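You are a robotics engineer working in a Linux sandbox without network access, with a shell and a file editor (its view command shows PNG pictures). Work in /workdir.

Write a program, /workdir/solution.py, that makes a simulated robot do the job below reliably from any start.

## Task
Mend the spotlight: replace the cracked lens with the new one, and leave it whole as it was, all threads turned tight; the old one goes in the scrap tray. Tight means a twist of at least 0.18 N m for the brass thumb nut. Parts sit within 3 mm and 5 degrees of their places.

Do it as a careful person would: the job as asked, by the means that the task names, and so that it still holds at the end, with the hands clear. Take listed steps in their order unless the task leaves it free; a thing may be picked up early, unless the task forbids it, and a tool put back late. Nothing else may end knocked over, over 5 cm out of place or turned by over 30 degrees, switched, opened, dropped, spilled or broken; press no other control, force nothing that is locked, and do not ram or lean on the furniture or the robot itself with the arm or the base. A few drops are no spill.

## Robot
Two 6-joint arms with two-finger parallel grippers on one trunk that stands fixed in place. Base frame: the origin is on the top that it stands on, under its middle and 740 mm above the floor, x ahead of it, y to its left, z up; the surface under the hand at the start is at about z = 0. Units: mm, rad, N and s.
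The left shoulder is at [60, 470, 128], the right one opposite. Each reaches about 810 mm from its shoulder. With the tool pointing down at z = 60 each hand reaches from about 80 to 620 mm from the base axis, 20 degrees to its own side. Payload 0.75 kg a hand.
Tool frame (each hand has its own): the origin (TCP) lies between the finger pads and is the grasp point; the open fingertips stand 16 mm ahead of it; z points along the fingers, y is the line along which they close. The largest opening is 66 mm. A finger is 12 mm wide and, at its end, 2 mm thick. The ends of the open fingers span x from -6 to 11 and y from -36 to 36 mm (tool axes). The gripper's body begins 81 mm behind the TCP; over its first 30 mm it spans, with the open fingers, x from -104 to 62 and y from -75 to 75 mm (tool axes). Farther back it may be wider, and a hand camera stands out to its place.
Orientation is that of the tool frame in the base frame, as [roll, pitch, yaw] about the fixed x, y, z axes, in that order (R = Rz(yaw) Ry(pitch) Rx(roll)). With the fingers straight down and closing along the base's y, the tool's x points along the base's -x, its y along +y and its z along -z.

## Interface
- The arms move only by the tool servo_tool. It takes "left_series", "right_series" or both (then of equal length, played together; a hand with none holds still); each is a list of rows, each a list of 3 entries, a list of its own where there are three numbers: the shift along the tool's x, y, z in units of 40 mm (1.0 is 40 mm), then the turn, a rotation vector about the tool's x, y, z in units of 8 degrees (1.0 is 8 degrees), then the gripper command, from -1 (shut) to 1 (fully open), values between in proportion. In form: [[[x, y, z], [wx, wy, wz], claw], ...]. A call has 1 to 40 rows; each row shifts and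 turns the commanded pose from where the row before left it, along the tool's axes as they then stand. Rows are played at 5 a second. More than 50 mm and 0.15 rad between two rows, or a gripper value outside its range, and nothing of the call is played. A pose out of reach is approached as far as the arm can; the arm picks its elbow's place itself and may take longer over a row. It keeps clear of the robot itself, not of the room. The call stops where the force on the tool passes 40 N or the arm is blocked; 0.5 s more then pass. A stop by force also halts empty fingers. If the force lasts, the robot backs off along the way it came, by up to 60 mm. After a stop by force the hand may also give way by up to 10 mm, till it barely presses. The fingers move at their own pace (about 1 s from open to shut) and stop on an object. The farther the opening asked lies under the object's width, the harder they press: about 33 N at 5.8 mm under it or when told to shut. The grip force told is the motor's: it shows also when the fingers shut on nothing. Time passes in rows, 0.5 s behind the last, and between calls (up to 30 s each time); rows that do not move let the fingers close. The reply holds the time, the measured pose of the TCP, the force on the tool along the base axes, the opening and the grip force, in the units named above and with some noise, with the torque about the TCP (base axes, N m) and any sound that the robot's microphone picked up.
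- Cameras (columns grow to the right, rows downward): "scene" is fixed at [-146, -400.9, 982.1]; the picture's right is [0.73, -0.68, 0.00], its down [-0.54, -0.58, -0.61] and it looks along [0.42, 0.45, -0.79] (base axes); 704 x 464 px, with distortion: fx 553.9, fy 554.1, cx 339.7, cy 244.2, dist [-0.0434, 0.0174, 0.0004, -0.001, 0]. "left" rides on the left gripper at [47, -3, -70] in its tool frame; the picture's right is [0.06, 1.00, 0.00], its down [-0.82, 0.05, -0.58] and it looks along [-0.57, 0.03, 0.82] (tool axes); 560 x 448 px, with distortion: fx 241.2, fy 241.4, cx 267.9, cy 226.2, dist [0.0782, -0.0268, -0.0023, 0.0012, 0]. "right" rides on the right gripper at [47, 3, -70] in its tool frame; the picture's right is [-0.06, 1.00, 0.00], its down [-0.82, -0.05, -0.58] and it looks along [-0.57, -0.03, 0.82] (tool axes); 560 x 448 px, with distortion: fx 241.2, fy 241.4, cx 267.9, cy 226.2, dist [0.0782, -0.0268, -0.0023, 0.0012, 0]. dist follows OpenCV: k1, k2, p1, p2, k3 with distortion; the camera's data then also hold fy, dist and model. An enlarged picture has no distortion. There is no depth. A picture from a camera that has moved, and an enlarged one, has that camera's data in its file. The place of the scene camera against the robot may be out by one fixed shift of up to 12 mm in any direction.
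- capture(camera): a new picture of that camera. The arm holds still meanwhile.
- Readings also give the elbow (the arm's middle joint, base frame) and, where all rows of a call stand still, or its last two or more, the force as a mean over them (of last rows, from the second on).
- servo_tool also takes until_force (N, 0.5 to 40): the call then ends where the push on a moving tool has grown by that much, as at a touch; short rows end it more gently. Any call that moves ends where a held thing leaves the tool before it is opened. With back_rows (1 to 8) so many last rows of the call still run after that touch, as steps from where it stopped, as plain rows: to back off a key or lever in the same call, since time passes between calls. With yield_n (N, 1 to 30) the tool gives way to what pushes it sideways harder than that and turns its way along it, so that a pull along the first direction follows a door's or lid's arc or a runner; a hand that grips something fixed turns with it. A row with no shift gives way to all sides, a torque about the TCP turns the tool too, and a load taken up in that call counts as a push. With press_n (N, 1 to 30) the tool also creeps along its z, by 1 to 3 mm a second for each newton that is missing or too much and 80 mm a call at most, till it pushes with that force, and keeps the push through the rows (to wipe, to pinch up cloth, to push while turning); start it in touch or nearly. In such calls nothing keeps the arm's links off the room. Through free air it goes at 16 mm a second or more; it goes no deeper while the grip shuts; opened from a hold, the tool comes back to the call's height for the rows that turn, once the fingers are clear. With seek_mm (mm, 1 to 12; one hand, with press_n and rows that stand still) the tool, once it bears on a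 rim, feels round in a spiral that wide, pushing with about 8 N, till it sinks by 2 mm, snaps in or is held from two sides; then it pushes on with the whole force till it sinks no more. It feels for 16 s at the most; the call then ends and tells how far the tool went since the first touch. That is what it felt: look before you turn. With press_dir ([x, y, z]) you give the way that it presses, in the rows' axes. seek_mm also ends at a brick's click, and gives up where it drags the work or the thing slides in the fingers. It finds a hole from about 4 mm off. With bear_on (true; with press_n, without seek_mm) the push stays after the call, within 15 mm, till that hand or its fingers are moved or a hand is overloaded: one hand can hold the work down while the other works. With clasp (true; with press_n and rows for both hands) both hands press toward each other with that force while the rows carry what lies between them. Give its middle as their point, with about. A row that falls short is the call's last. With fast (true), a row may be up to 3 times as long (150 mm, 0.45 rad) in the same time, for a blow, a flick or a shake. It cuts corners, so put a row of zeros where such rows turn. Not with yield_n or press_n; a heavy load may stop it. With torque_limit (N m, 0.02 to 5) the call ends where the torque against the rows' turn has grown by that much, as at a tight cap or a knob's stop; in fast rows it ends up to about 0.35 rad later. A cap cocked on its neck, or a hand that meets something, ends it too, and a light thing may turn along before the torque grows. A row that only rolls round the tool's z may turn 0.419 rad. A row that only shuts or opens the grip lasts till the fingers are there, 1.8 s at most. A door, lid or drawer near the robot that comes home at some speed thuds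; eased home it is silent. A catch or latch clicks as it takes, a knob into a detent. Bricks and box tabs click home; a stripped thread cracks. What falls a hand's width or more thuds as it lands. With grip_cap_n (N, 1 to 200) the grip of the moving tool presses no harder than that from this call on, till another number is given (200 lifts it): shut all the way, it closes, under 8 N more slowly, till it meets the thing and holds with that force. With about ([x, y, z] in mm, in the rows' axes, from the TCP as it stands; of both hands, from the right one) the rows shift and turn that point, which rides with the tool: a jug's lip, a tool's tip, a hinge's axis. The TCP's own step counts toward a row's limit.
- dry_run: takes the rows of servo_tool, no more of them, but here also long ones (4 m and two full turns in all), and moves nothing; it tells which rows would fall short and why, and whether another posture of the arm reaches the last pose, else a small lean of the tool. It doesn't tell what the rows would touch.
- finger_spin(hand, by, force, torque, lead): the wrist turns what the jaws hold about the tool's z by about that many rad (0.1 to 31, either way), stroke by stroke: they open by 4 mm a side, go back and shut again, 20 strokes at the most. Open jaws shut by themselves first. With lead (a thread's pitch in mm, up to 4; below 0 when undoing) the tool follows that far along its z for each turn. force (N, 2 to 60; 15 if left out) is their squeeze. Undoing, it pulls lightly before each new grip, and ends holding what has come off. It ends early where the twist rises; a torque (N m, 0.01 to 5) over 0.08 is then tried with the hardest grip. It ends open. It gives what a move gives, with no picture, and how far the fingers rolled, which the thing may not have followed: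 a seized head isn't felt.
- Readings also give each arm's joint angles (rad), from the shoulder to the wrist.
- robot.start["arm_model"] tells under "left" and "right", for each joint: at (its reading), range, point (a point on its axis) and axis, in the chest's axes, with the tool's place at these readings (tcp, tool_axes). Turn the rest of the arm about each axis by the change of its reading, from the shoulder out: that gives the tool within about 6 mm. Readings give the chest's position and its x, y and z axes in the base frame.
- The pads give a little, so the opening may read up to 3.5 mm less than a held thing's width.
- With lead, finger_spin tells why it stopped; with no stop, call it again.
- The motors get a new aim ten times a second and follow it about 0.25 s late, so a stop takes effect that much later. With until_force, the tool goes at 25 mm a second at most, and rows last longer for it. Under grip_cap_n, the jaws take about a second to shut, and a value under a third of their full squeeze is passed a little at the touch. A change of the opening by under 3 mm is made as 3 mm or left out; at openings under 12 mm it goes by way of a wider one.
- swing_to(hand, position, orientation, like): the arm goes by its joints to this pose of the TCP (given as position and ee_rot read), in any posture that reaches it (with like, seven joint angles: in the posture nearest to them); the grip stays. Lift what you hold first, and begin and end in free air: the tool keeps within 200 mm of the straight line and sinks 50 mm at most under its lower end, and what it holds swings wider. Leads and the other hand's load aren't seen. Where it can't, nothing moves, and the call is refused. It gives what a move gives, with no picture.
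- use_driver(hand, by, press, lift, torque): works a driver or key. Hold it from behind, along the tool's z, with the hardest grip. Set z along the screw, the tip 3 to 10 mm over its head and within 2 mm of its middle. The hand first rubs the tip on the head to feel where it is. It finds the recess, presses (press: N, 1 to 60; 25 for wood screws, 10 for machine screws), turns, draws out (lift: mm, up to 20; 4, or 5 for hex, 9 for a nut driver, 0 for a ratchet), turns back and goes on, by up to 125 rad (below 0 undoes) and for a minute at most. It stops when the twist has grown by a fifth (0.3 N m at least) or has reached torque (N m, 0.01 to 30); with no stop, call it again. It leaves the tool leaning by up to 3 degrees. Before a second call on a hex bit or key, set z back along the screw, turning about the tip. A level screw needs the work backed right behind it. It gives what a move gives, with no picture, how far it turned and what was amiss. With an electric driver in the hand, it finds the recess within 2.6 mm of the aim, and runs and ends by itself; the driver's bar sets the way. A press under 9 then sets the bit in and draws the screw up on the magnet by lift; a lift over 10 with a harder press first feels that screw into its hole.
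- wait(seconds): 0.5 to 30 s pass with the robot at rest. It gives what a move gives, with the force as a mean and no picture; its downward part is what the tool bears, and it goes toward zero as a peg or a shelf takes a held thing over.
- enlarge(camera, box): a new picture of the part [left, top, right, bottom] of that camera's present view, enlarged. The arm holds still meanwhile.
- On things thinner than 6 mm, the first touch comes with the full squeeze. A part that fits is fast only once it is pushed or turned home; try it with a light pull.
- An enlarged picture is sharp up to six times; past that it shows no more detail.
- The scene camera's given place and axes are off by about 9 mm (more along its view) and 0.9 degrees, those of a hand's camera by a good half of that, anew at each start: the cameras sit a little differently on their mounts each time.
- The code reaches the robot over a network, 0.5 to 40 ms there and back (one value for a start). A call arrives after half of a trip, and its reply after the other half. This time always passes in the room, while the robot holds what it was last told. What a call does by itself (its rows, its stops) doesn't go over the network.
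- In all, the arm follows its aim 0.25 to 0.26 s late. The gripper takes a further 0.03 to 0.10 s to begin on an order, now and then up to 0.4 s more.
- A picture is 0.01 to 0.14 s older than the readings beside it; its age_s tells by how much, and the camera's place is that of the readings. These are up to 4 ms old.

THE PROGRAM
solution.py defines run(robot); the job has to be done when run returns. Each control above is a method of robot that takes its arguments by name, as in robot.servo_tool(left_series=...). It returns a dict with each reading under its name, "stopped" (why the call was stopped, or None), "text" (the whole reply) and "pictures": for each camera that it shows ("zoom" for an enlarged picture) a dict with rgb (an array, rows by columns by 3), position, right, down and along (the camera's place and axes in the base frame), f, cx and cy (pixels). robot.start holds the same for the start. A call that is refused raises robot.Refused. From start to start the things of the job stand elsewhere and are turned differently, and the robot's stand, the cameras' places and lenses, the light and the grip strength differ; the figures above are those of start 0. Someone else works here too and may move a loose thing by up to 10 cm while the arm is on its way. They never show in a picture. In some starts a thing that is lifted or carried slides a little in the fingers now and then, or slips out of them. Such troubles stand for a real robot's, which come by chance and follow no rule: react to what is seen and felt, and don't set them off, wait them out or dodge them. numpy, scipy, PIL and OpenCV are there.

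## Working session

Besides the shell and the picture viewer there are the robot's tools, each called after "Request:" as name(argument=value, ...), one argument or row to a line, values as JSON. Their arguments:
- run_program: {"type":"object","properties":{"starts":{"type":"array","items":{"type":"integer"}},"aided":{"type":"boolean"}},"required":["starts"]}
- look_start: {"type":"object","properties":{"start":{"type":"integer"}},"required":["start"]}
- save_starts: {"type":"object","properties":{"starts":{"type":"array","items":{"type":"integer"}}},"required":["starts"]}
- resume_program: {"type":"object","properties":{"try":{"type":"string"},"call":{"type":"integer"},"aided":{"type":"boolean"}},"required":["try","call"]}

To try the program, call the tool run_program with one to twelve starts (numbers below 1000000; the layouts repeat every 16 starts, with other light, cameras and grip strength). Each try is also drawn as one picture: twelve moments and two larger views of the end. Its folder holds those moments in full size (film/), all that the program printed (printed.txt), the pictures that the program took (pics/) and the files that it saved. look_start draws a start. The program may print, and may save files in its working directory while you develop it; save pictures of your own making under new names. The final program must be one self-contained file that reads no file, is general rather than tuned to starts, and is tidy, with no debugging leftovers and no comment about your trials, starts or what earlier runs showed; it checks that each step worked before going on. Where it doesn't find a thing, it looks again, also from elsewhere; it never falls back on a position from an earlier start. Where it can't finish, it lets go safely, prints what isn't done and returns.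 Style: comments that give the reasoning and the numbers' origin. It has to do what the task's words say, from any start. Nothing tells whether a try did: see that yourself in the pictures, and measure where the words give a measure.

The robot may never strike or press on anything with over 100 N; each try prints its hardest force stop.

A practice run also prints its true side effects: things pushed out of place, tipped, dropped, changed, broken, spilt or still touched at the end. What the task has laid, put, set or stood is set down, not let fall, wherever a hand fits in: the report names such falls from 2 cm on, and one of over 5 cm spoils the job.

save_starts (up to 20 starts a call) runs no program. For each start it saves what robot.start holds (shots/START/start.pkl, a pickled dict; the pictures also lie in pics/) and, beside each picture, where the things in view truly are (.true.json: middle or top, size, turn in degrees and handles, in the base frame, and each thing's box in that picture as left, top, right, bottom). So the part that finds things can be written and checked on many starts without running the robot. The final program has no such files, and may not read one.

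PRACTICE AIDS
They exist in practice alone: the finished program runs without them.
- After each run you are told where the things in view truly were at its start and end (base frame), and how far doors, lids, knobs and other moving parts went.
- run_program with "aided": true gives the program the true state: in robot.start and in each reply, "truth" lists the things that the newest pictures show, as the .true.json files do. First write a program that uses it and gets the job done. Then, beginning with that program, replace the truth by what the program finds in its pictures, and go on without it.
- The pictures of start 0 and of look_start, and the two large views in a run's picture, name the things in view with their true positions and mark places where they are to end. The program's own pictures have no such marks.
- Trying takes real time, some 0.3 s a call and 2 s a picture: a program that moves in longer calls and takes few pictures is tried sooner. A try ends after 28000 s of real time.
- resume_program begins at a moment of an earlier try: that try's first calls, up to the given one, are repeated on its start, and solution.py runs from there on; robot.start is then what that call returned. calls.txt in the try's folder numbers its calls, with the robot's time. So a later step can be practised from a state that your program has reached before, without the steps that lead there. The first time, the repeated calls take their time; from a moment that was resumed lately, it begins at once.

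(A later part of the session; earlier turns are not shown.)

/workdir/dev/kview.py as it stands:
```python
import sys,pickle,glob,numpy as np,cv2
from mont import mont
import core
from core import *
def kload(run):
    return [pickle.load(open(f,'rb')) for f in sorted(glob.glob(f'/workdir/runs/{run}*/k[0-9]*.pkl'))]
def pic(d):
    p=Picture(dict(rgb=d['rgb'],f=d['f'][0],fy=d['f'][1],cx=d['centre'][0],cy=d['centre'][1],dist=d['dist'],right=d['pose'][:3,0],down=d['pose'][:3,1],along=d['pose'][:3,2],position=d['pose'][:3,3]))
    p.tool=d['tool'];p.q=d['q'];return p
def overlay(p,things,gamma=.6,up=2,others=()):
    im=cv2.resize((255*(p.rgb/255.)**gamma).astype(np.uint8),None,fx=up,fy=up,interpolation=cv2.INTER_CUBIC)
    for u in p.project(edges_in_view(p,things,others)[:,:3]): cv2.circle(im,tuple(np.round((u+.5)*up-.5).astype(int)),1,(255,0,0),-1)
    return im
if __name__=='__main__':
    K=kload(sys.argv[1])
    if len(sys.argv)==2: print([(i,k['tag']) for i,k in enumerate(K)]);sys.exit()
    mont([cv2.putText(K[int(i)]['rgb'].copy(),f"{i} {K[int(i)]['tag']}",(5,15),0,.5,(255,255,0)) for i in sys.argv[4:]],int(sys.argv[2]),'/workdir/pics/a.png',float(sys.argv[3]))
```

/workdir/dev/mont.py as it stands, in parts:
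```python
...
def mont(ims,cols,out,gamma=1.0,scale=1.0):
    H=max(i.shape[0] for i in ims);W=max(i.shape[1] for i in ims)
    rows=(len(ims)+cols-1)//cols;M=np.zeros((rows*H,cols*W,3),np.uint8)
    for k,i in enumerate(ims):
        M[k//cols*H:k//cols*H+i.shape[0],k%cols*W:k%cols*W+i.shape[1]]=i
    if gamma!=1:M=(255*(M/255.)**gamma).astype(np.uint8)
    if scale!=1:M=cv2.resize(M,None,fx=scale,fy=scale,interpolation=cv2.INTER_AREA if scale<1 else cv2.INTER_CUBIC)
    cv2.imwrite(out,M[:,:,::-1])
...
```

View /workdir/start0/pics/000_scene.png

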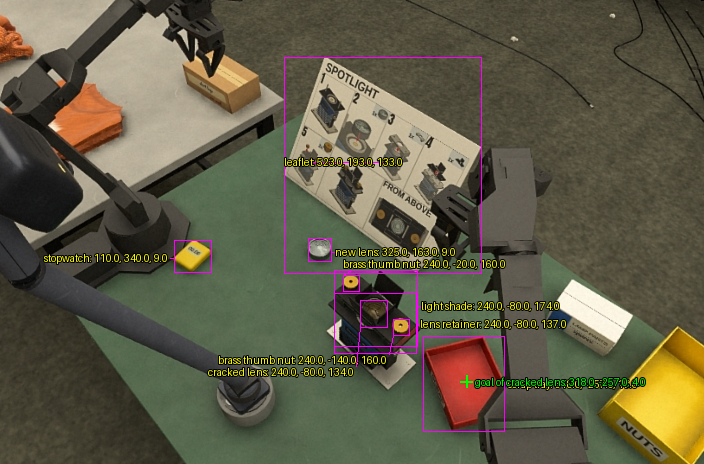

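```bash
cd /workdir/dev; cat x4.py x6.py; cat mont.py; python3 kview.py 016; python3 kview.py 015; python3 kview.py 014; python3 kview.py 011; ls ../runs; cat ../runs/016_start1/log.txt | head -80
```

```text
def run(robot):
    robot,a,d=restore(robot,'015_start1','shade');state(a,'resumed');S=a.spot;c=S[:3,3];Y=np.pi/2
    down_to(a,177);state(a,'low');a.grip(0);state(a,'shut');shot(a,'shade gripped')
    for i in range(3): a.nudge([0,0,10,0,0,0],3);state(a,'lift')
    shot(a,'shade held');log(where(robot,'shade'))
    a.go(hand_down(290,-90,245,0),hand_down(330,-400,230,0),hand_down(340,-420,70,0));shot(a,'shade held');touch_down(a,29);log(where(robot,'shade'))
    a.grip(66);a.nudge([0,0,70,0,0,0],6);shot(a,'shade parked');log(where(robot,'shade'))
    a.go(hand_down(330,-380,230,0));B=apply(S,corners((-42,-76,125),(42,76,165)))
    tour(a,'retainer',B,[(280,-80,235,0),(290,-110,235,Y),(290,-130,200,Y)])
    G=hand_down(c[0],c[1],185,Y);a.go(G);exact(a,G);shot(a,'over retainer');checkpoint(a,'retainer')
    down_to(a,157);state(a,'low');a.grip(0);state(a,'shut');shot(a,'retainer gripped')
    for i in range(3): a.nudge([0,0,15,0,0,0],3);state(a,'lift')
    shot(a,'retainer held');log(where(robot,'retainer'),where(robot,'cracked'))
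    a.go(hand_down(290,-90,225,Y),hand_down(290,-290,225,Y),hand_down(290,-290,70,Y));shot(a,'retainer held');touch_down(a,32);log(where(robot,'retainer'))
    a.grip(66);a.nudge([0,0,70,0,0,0],6);shot(a,'retainer parked');log(where(robot,'retainer'))
    a.go(hand_down(290,-290,230,Y))
    tour(a,'lens',B,[(290,-110,235,Y),(280,-80,235,0)])
    G=hand_down(c[0],c[1],185,0);a.go(G);exact(a,G);shot(a,'over lens');checkpoint(a,'lens')
    down_to(a,150);state(a,'low');a.grip(0);state(a,'shut');shot(a,'lens gripped')
    for i in range(2): a.nudge([0,0,15,0,0,0],3);state(a,'lift')
    shot(a,'lens held');log(where(robot,'cracked'))
    a.go(hand_down(290,-90,215,0),hand_down(466,-253,215,0),hand_down(466,-253,70,0));shot(a,'lens held');touch_down(a,29);log(where(robot,'cracked'))
    a.grip(66);a.nudge([0,0,70,0,0,0],6);shot(a,'lens parked');log(where(robot,'cracked'))
    a.go(hand_down(440,-253,230,0))
    tour(a,'body',B,[(290,-110,235,Y),(280,-80,235,0),(290,-50,225,-1.2)])
    tour(a,'seat',apply(S,corners((-32,-32,125),(32,32,130))),[(300,-80,200,0)])
    checkpoint(a,'bare')
def fused(a):
    r=a.reply;c=a.chain;q0=np.array(r['right_joint angles'])[JOINTS]
    J=c.jacobian(q0);W=np.diag(np.r_[[.1]*3,[.0007]*3]**-2.)
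    a.q=q0+np.linalg.solve(J.T@W@J+np.eye(6)/.0006**2,J.T@W@gap(c.forward(q0)[0],a.read))
def run(robot):
    a=Arm(robot,'right');rng=np.random.default_rng(1);c=a.chain
    def go(P,step=25.):
        a.play([P],step);fused(a);a.aim=moved(a.aim,.2*gap(a.aim,a.read))
    def joints(dq,step=2.):
        a.play([c.forward(c.inverse(a.aim,a.q)+dq)[0]],step);fused(a)
    for i in range(6): go(hand_down(290+rng.normal(0,30),-200+rng.normal(0,30),260+rng.normal(0,20),rng.normal(0,.5)))
    for G0 in (hand_down(290,-140,220,1.57),hand_down(290,-80,220,0),hand_down(290,-20,220,0)):
      for rep in range(4):
        G=shift(*rng.normal(0,2,2),0)@G0
        go(shift(*rng.normal(0,5,2),22)@G);go(shift(z=8)@G,4.)
        e0=gap(a.tool,G);tr=[]
        u=c.inverse(a.aim,a.q)-a.q;joints(-u*[1,1,1,0,0,0]);u=c.inverse(a.aim,a.q)-a.q
        for n in range(14):
            J=c.jacobian(a.q);e=gap(a.tool,G);dq=np.linalg.solve(J[[0,1,2,5]][:,[1,3,4,5]],e[[0,1,2,5]])
            miss=(e-J[:,1]*dq[0]);tr.append(dq[1:]*1e3)
            if np.hypot(*miss[:2])<.35 and abs(dq[3])<.004:break
            d=dq[1:];d=np.where(np.abs(d)>[.001,.001,.003],np.sign(d)*np.clip(np.abs(d),.002,.004),0)
            joints(np.r_[0,0,0,d])
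        q1=a.q.copy();joints(np.r_[0,dq[0]+.008,0,0,0,0],2.)
        J=c.jacobian(a.q);e=gap(a.tool,G);m2=e-J[:,1]*e[2]/J[2,1]
        log('first',e0[:3],'n',n,'miss',miss[:2],'after',m2[:2],'z',round(e[2],1),'dq',(a.q-q1)*1e3,'tilt',e[3:5]*57.3);log('     ',np.round(np.array(tr).T,0).tolist())
import sys,pickle,cv2,numpy as np,glob
def load(run):
    return pickle.load(open(glob.glob(f'/workdir/runs/{run}*/log.pkl')[0],'rb'))
def mont(ims,cols,out,gamma=1.0,scale=1.0):
    H=max(i.shape[0] for i in ims);W=max(i.shape[1] for i in ims)
    rows=(len(ims)+cols-1)//cols;M=np.zeros((rows*H,cols*W,3),np.uint8)
    for k,i in enumerate(ims):
        M[k//cols*H:k//cols*H+i.shape[0],k%cols*W:k%cols*W+i.shape[1]]=i
    if gamma!=1:M=(255*(M/255.)**gamma).astype(np.uint8)
    if scale!=1:M=cv2.resize(M,None,fx=scale,fy=scale,interpolation=cv2.INTER_AREA if scale<1 else cv2.INTER_CUBIC)
    cv2.imwrite(out,M[:,:,::-1])
if __name__=='__main__':
    L=load(sys.argv[1]);cols=int(sys.argv[2]);g=float(sys.argv[3]);ims=[]
    for a in sys.argv[4:]:
        k='z' if a[-1]=='z' else 'p';ims.append(L[int(a.rstrip('z'))][k]['rgb'])
    mont(ims,cols,'/workdir/pics/a.png',g)
[(0, 'shade gripped'), (1, 'shade held'), (2, 'shade held'), (3, 'shade parked'), (4, 'retainer'), (5, 'retainer'), (6, 'retainer'), (7, 'over retainer'), (8, 'retainer gripped'), (9, 'retainer held'), (10, 'retainer held'), (11, 'retainer parked'), (12, 'lens'), (13, 'lens'), (14, 'over lens'), (15, 'lens gripped'), (16, 'lens held'), (17, 'lens held'), (18, 'lens parked'), (19, 'body'), (20, 'body'), (21, 'body'), (22, 'seat')]
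[(0, 'nut held low'), (1, 'nut held'), (2, 'over park'), (3, 'parked'), (4, 'stud'), (5, 'stud'), (6, 'stud'), (7, 'nut held'), (8, 'parked'), (9, 'over shade')]
[(0, 'pull'), (1, 'pull'), (2, 'pull'), (3, 'pull'), (4, 'pull'), (5, 'pull'), (6, 'pull'), (7, 'pull')]
[(0, 'fingers'), (1, 'spot'), (2, 'spot'), (3, 'spot'), (4, 'spot'), (5, 'spot'), (6, 'spothover'), (7, 'low'), (8, 'spun')]
002_start10
003_start10
004_start10
005_start1
005_start12
005_start6
006_start1
007_start1
008_start1
009_start1
010_start1
011_start1
012_start1
013_start1
013_start2
013_start3
013_start4
013_start5
013_start6
014_start1
015_start1
016_start1
017_start1
017_start18
017_start39
018_start1
018_start18
resumed t 274.5 tool [287.89 -77.72 202.02] tilt 0.69 aim-read [-4.83 -2.1   5.62] F [2.7, 4.4, -0.8] M [0.04, 0.07, 0.11] w 65.7 0.1 None
low t 276.8 tool [287.03 -77.02 180.75] tilt 0.17 aim-read [-3.93 -2.7   1.9 ] F [5.9, 8.7, 1.8] M [-0.05, 0.13, 0.08] w 65.7 0.0 None
shut t 278.3 tool [286.72 -78.03 180.62] tilt 0.23 aim-read [-3.63 -1.7   2.  ] F [0.2, 0.3, -0.2] M [0.13, -0.07, 0.01] w 57.4 32.8 None
lift t 280.6 tool [286.5  -78.47 189.51] tilt 0.48 aim-read [-3.43 -1.3   3.1 ] F [-1.8, -3.5, -5.4] M [0.07, -0.12, 0.01] w 57.4 33.1 None
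lift t 282.0 tool [285.98 -79.01 198.49] tilt 0.66 aim-read [-2.93 -0.8   4.1 ] F [-0.4, -3.1, -4.0] M [0.05, -0.13, -0.03] w 57.4 33.2 None
lift t 283.3 tool [286.26 -78.57 209.61] tilt 0.48 aim-read [-3.23 -1.3   3.  ] F [-2.3, -4.0, -4.7] M [0.06, -0.14, -0.02] w 57.4 33.2 None
[([289.0, -81.0, 204.0], -90.0, 0)]
touched t 293.0 tool [ 344.04 -413.81   33.13] tilt 0.57 aim-read [-3.78 -6.57 -6.91] F [-2.4, 0.8, 10.2] M [-0.36, 0.25, -0.01] w 57.4 32.6 None
[([343.0, -417.0, 26.0], -90.0, 0)]
[([343.0, -417.0, 26.0], -90.0, 0)]
  exact [-0.8  -1.61  2.84  0.14  0.07 -0.01]
CHECKPOINT retainer call 236 t 314.0
low t 316.4 tool [289.9  -75.44 161.09] tilt 0.33 aim-read [-5.59 -2.   -6.39] F [0.0, -0.7, 1.7] M [-0.12, -0.01, 0.08] w 66.0 0.1 None
shut t 317.8 tool [289.31 -75.53 160.5 ] tilt 0.26 aim-read [-4.99 -1.9  -5.79] F [-0.4, -2.9, 3.5] M [0.09, -0.24, 0.04] w 55.4 32.7 None
lift t 320.4 tool [288.78 -76.15 165.67] tilt 0.41 aim-read [-4.49 -1.3   4.01] F [-1.3, -4.4, -7.4] M [0.25, -0.18, 0.05] w 55.4 32.9 None
lift t 321.9 tool [288.84 -76.11 180.46] tilt 0.61 aim-read [-4.59 -1.4   4.21] F [-0.7, -2.0, -6.9] M [0.24, -0.18, -0.02] w 55.4 32.7 None
lift t 323.4 tool [288.6  -76.28 194.66] tilt 0.61 aim-read [-4.39 -1.3   5.01] F [-1.8, -4.1, -8.6] M [0.14, -0.13, 0.05] w 55.4 32.8 None
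[([289.0, -81.0, 171.0], -90.0, 1)] [([290.0, -80.0, 134.0], -90.0, 0)]
touched t 332.4 tool [ 293.92 -287.97   38.24] tilt 0.26 aim-read [-3.52 -2.21 -7.19] F [-0.8, -1.0, 13.4] M [-0.08, 0.29, 0.09] w 55.4 32.8 None
[([292.0, -292.0, 14.0], -90.0, 2)]
[([291.0, -293.0, 14.0], -90.0, 5)]
  exact [-0.02  0.58  4.08  0.5  -0.15 -0.01]
CHECKPOINT lens call 270 t 351.0
low t 353.8 tool [289.54 -78.41 155.35] tilt 0.18 aim-read [-2.71 -3.49 -0.02] F [4.3, 5.5, 1.6] M [-0.04, 0.1, 0.11] w 66.0 0.1 None
shut t 355.2 tool [289.44 -78.31 155.25] tilt 0.18 aim-read [-2.61 -3.59  0.08] F [-0.3, -2.4, 1.1] M [0.14, -0.15, 0.0] w 50.5 33.0 None
lift t 357.8 tool [288.01 -81.23 162.07] tilt 0.98 aim-read [-1.21 -0.69  8.18] F [-0.9, -0.2, -4.3] M [0.1, -0.08, -0.06] w 50.5 33.5 None
lift t 359.3 tool [288.27 -80.98 174.97] tilt 1.11 aim-read [-1.51 -0.99 10.28] F [-0.1, 1.1, -5.2] M [0.08, -0.1, -0.13] w 50.5 32.2 None
[([289.0, -83.0, 155.0], -90.0, 1)]
touched t 369.6 tool [ 469.97 -247.99   36.12] tilt 0.43 aim-read [ -3.71  -5.07 -12.62] F [-1.5, -0.7, 15.8] M [-0.47, 0.25, -0.07] w 50.5 32.8 None
[([468.0, -252.0, 13.0], -90.0, 0)]
[([468.0, -252.0, 13.0], -90.0, 0)]
CHECKPOINT bare call 305 t 392.9
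```

```bash
cd /workdir/dev; python3 kview.py 016 3 0.7 1 3 7 9 11 14 16 18 19; cp ../pics/a.png ../pics/b.png; python3 kview.py 015 3 0.7 0 1 2 3 4 5 6 7 9
```

```text
(no output)
```

View /workdir/pics/b.png

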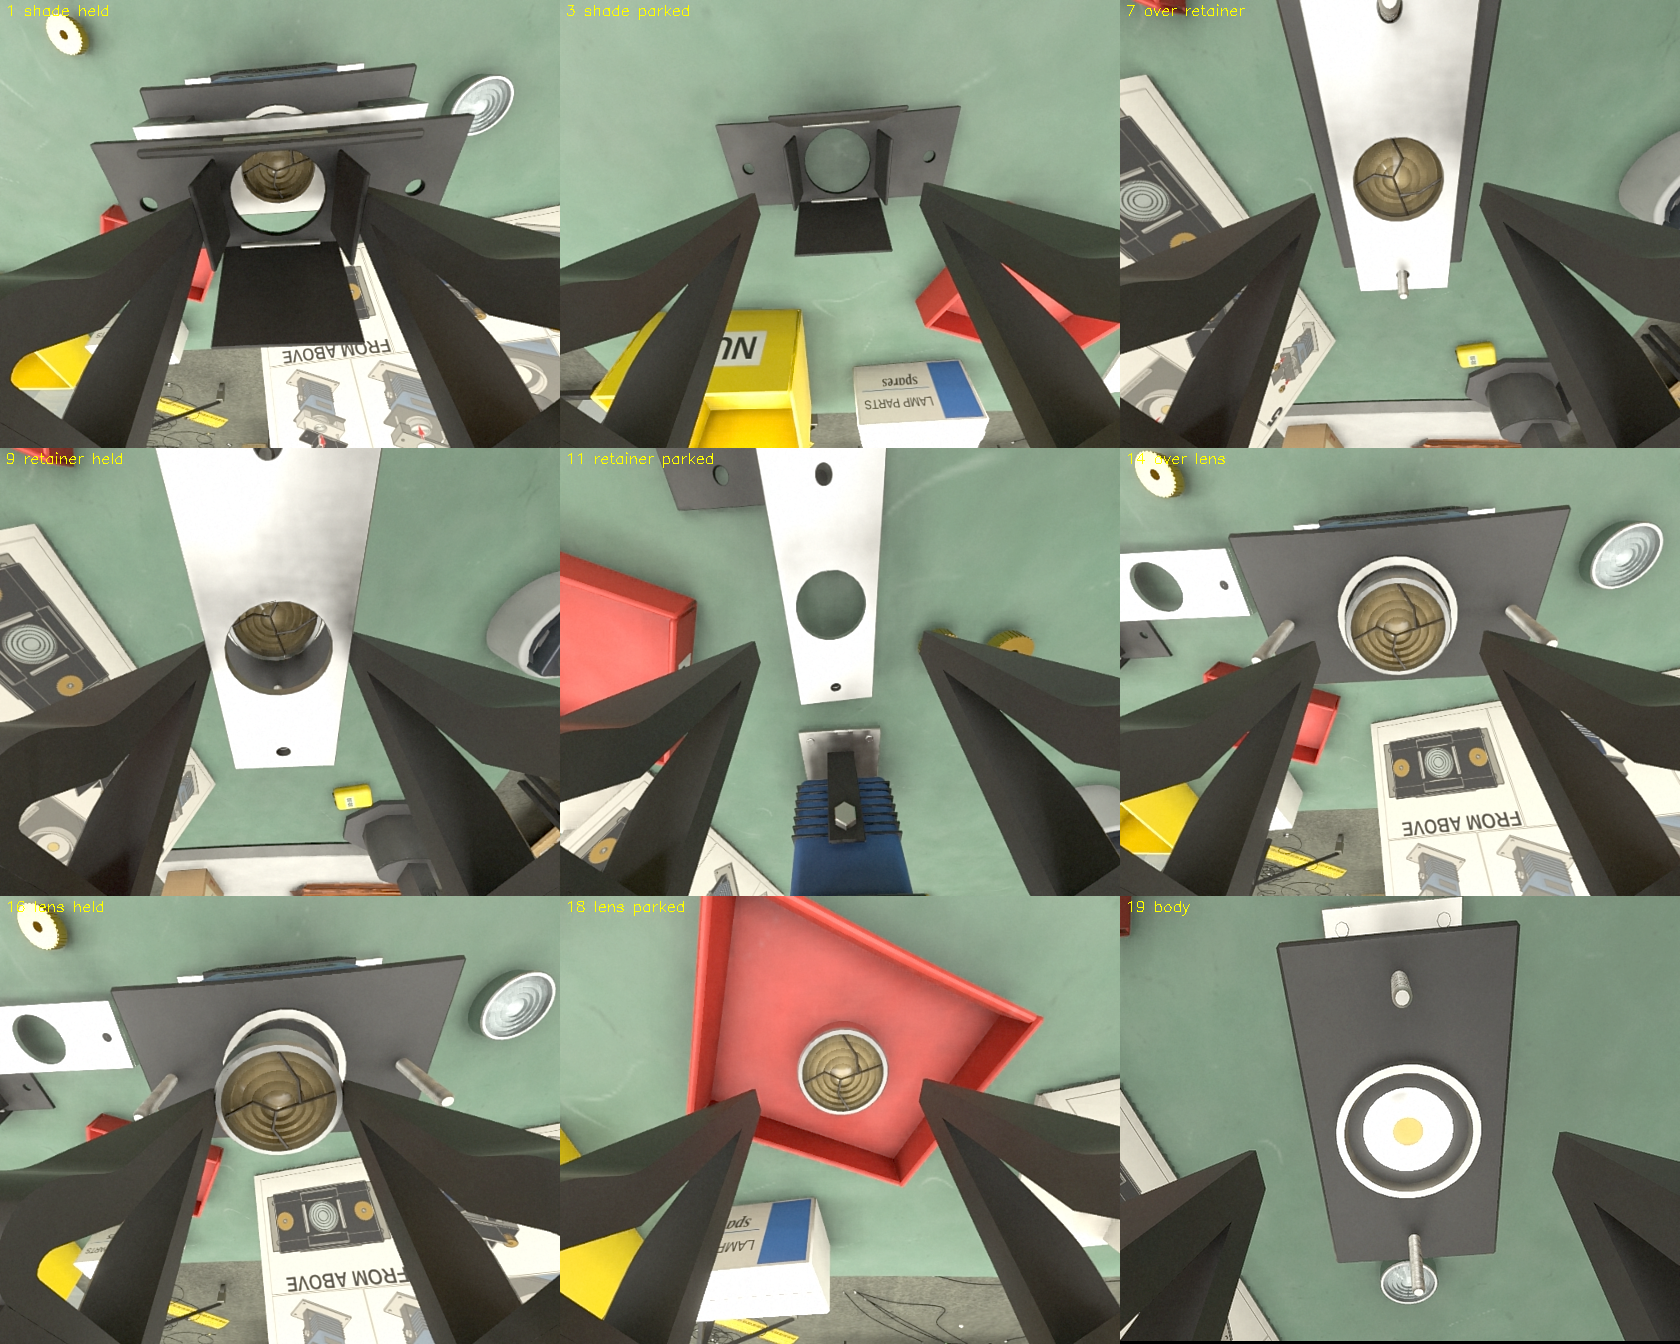

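View /workdir/pics/a.png

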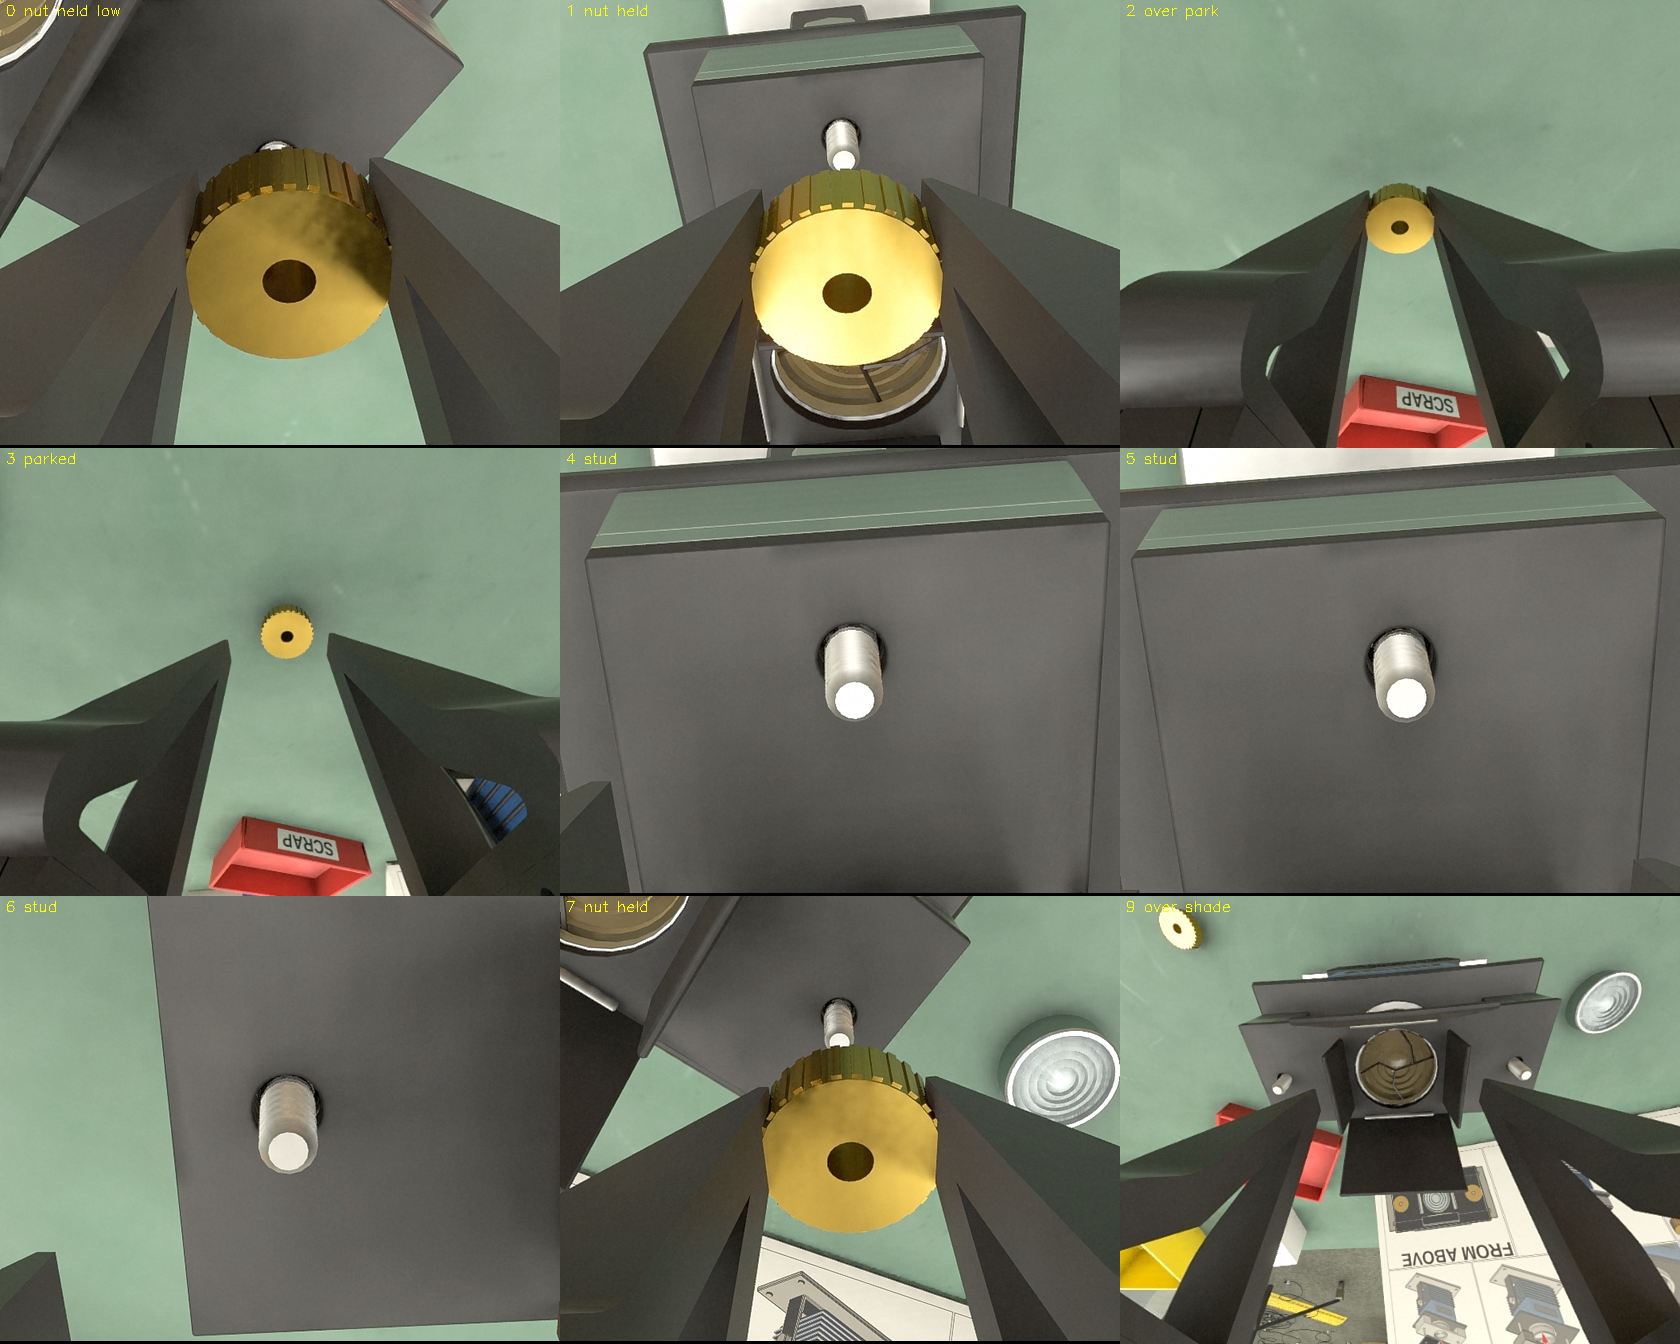

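```bash
cd /workdir/dev; cat > t20.py <<'EOF'
import pickle,json,numpy as np,cv2
from core import *
from mont import mont
np.set_printoptions(precision=2,suppress=True,linewidth=200)
def load(n):
    s=pickle.load(open(f'/workdir/shots/{n}/start.pkl','rb'))
    T={}
    for c in('scene','right','left'):
        for t in json.load(open(f'/workdir/shots/{n}/pics/000_{c}.true.json'))['things']:
            T.setdefault(t['name']+(str(round(t['centre'][1])) if 'nut' in t['name'] else ''),t)
    return s,T
if __name__=='__main__':
    ims=[]
    for n in range(56):
        s,T=load(n);p=s['pictures']['scene']
        if n<20:print(n,np.array(p['position']),np.array(p['along']),np.round(s['right_position']),np.round(s['left_position']))
        ims.append(p['rgb'])
    print(load(0)[1].keys())
    mont(ims[16:32],4,'/workdir/pics/a.png',1,.6)
    mont([load(n)[0]['pictures']['right']['rgb'] for n in range(16,32)],4,'/workdir/pics/b.png',1,.7)
EOF
python3 t20.py; head -30 ../runs/014_start1/log.txt
```

```text
0 [-146.  -400.9  982.1] [ 0.42  0.45 -0.79] [ 290. -204.  350.] [301. 470. 345.]
1 [-148.   423.4 1024.5] [ 0.44 -0.46 -0.77] [ 281. -216.  351.] [300. 469. 324.]
2 [-628.8 -711.1 1019.3] [ 0.66  0.49 -0.57] [ 290. -303.  351.] [301. 470. 346.]
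3 [-706.  -692.2  890.6] [ 0.7   0.5  -0.51] [ 303. -290.  378.] [300. 469. 324.]
4 [-103.2  917.8 1216.9] [ 0.29 -0.6  -0.75] [ 302. -289.  350.] [301. 470. 345.]
5 [-184.6 -506.6  957.7] [ 0.5   0.44 -0.74] [ 272. -318.  351.] [301. 471. 345.]
6 [-242.1  416.5 1025.7] [ 0.48 -0.45 -0.75] [ 273. -318.  351.] [301. 470. 346.]
7 [-375.7  766.5 1220.2] [ 0.46 -0.52 -0.72] [ 292. -300.  350.] [300. 469. 324.]
8 [-163.5 -424.6  992.2] [ 0.49  0.4  -0.77] [ 276. -223.  350.] [301. 470. 343.]
9 [-387.7  771.4 1120.7] [ 0.53 -0.54 -0.65] [ 311. -280.  351.] [301. 470. 346.]
10 [   6.7  120.4 1174.3] [ 0.28 -0.02 -0.96] [ 310. -282.  350.] [301. 470. 345.]
11 [-216.4  638.4  803.1] [ 0.54 -0.61 -0.58] [ 276. -221.  350.] [300. 470. 324.]
12 [-259.   530.2  893.5] [ 0.56 -0.52 -0.64] [ 282. -215.  350.] [301. 469. 345.]
13 [-573.1  895.6  871.6] [ 0.64 -0.61 -0.47] [ 310. -321.  350.] [300. 471. 324.]
14 [-212.7 -638.5  771. ] [ 0.54  0.64 -0.55] [ 291. -202.  350.] [301. 471. 345.]
15 [-179.1  532.8  950.8] [ 0.48 -0.49 -0.73] [ 280. -216.  350.] [301. 470. 344.]
16 [-180.5 -405.3  961.6] [ 0.45  0.45 -0.77] [ 272. -226.  350.] [300. 470. 345.]
17 [-124.9  571.4  951.3] [ 0.45 -0.53 -0.72] [ 299. -189.  350.] [300. 469. 324.]
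18 [-458.6 -659.8  555.5] [ 0.74  0.6  -0.31] [ 274. -225.  350.] [301. 470. 344.]
19 [-329.  -721.3  521.6] [ 0.54  0.78 -0.32] [ 310. -281.  350.] [300. 469. 345.]
dict_keys(['new lens', 'lens retainer', 'light shade', 'brass thumb nut-20', 'brass thumb nut-140', 'cracked lens', 'scrap tray', 'stopwatch', 'leaflet'])
resumed t 53.2 tool [ 291.18 -138.09  175.98] tilt 0.22 aim-read [-0.86 -2.04 -1.55] F [-0.3, 1.1, 3.5] M [-0.06, 0.13, 0.05] w 36.0 0.1 None
wound t 55.6 tool [ 290.9  -139.39  172.94] tilt 0.31 aim-read [-0.56 -0.74  1.45] F [-3.8, -5.5, -2.1] M [0.1, -0.06, 0.08] w 36.0 0.0 None
[ 0.96  0.17  1.55 -0.03  1.45  2.79]
shut t 56.5 tool [ 289.6  -139.09  172.86] tilt 0.46 aim-read [ 0.74 -1.04  1.55] F [-4.0, -3.7, 0.3] M [0.06, -0.16, 0.17] w 24.1 32.8 None
turned t 60.0 tool [ 288.97 -138.3   173.43] tilt 0.56 aim-read [ 1.33 -1.81  1.95] F [-0.9, 1.8, 4.2] M [-0.17, 0.06, -0.13] w 23.8 33.3 None
pull t 60.9 tool [ 288.96 -138.2   173.42] tilt 0.82 aim-read [ 1.33 -1.91  8.95] F [-5.0, -4.6, -10.7] M [0.22, -0.07, -0.12] w 23.8 33.0 None
0 [([290.0, -20.0, 160.0], -90.0, 0), ([290.0, -140.0, 161.0], -129.0, 0)]
wound t 67.2 tool [ 292.3  -138.19  173.56] tilt 0.26 aim-read [-1.97 -1.91  1.85] F [1.1, 2.6, 1.2] M [0.0, 0.03, 0.08] w 34.0 0.0 None
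shut t 68.1 tool [ 289.77 -137.3   173.55] tilt 0.46 aim-read [ 0.53 -2.81  1.85] F [-0.6, 0.2, 1.5] M [0.05, 0.12, 0.07] w 23.1 33.1 None
turned t 71.4 tool [ 290.07 -137.6   174.05] tilt 0.41 aim-read [ 0.22 -2.47  2.34] F [-0.2, 1.8, 1.8] M [-0.13, -0.11, -0.1] w 22.8 33.5 None
pull t 72.4 tool [ 290.06 -137.5   174.13] tilt 0.76 aim-read [ 0.22 -2.57  9.24] F [-5.1, -4.3, -11.8] M [0.19, -0.23, -0.1] w 22.8 33.0 None
1 [([290.0, -20.0, 160.0], -90.0, 0), ([290.0, -140.0, 162.0], -166.0, 0)]
wound t 78.7 tool [ 292.71 -138.77  172.43] tilt 0.66 aim-read [-2.38 -1.27  3.94] F [0.9, 2.0, -1.2] M [0.04, -0.08, 0.12] w 33.7 0.0 None
shut t 79.8 tool [ 290.09 -137.48  172.46] tilt 0.83 aim-read [ 0.22 -2.57  3.94] F [0.7, 4.5, -0.5] M [-0.15, 0.12, 0.14] w 22.8 33.0 None
turned t 83.1 tool [ 289.97 -137.6   173.03] tilt 0.72 aim-read [ 0.31 -2.43  4.34] F [-0.4, 4.4, -1.3] M [-0.18, -0.11, -0.12] w 22.8 32.9 None
pull t 84.1 tool [ 289.87 -137.5   173.13] tilt 0.77 aim-read [ 0.41 -2.53 11.24] F [-2.6, -2.1, -15.7] M [0.18, -0.27, -0.13] w 22.8 33.2 None
2 [([290.0, -20.0, 160.0], -90.0, 0), ([290.0, -140.0, 163.0], 151.0, 0)]
wound t 90.3 tool [ 291.49 -137.79  173.84] tilt 0.55 aim-read [-1.19 -2.23  3.54] F [1.4, 2.9, -0.1] M [0.03, 0.05, 0.08] w 33.7 0.1 None
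shut t 91.4 tool [ 289.88 -137.09  173.76] tilt 0.67 aim-read [ 0.41 -2.93  3.64] F [-0.7, 1.2, 0.2] M [-0.1, -0.04, 0.01] w 22.8 33.2 None
turned t 94.8 tool [ 290.17 -137.5   174.24] tilt 0.67 aim-read [ 0.1  -2.5   4.14] F [0.2, 4.7, 1.7] M [-0.28, -0.11, -0.1] w 22.8 32.2 None
pull t 95.7 tool [ 290.17 -137.4   174.35] tilt 0.61 aim-read [ 0.1  -2.6  11.04] F [-3.1, -2.3, -15.3] M [0.17, -0.23, -0.08] w 22.8 33.6 None
3 [([290.0, -20.0, 160.0], -90.0, 0), ([290.0, -140.0, 164.0], 107.0, 0)]
wound t 101.9 tool [ 291.49 -137.79  174.75] tilt 0.58 aim-read [-1.2  -2.2   3.64] F [0.0, 0.7, -1.2] M [0.1, -0.03, 0.09] w 33.7 0.0 None
shut t 103.0 tool [ 289.86 -137.5   174.83] tilt 0.8 aim-read [ 0.4  -2.5   3.54] F [-1.3, 1.1, 0.5] M [0.06, 0.08, 0.12] w 22.8 33.4 None
turned t 106.3 tool [ 290.06 -137.4   175.54] tilt 0.67 aim-read [ 0.19 -2.56  3.84] F [0.6, 3.6, 0.0] M [-0.22, -0.12, -0.13] w 22.8 33.4 None
pull t 107.3 tool [ 290.06 -137.3   175.63] tilt 0.81 aim-read [ 0.19 -2.66 10.74] F [-3.1, -2.5, -15.8] M [0.24, -0.26, -0.1] w 22.8 33.0 None
4 [([290.0, -20.0, 160.0], -90.0, 0), ([290.0, -140.0, 165.0], 62.0, 0)]
wound t 113.5 tool [ 291.18 -138.89  175.92] tilt 0.87 aim-read [-0.91 -1.06  3.44] F [-0.3, -0.1, -1.9] M [0.14, -0.05, 0.09] w 33.7 0.1 None
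shut t 114.4 tool [ 289.77 -137.5   175.94] tilt 0.91 aim-read [ 0.49 -2.46  3.44] F [3.7, 6.6, 1.5] M [-0.12, 0.12, 0.07] w 22.8 33.1 None
turned t 117.7 tool [ 289.65 -137.71  176.53] tilt 0.88 aim-read [ 0.58 -2.22  3.84] F [0.3, 3.6, -0.7] M [-0.08, -0.14, -0.14] w 22.8 32.9 None
```

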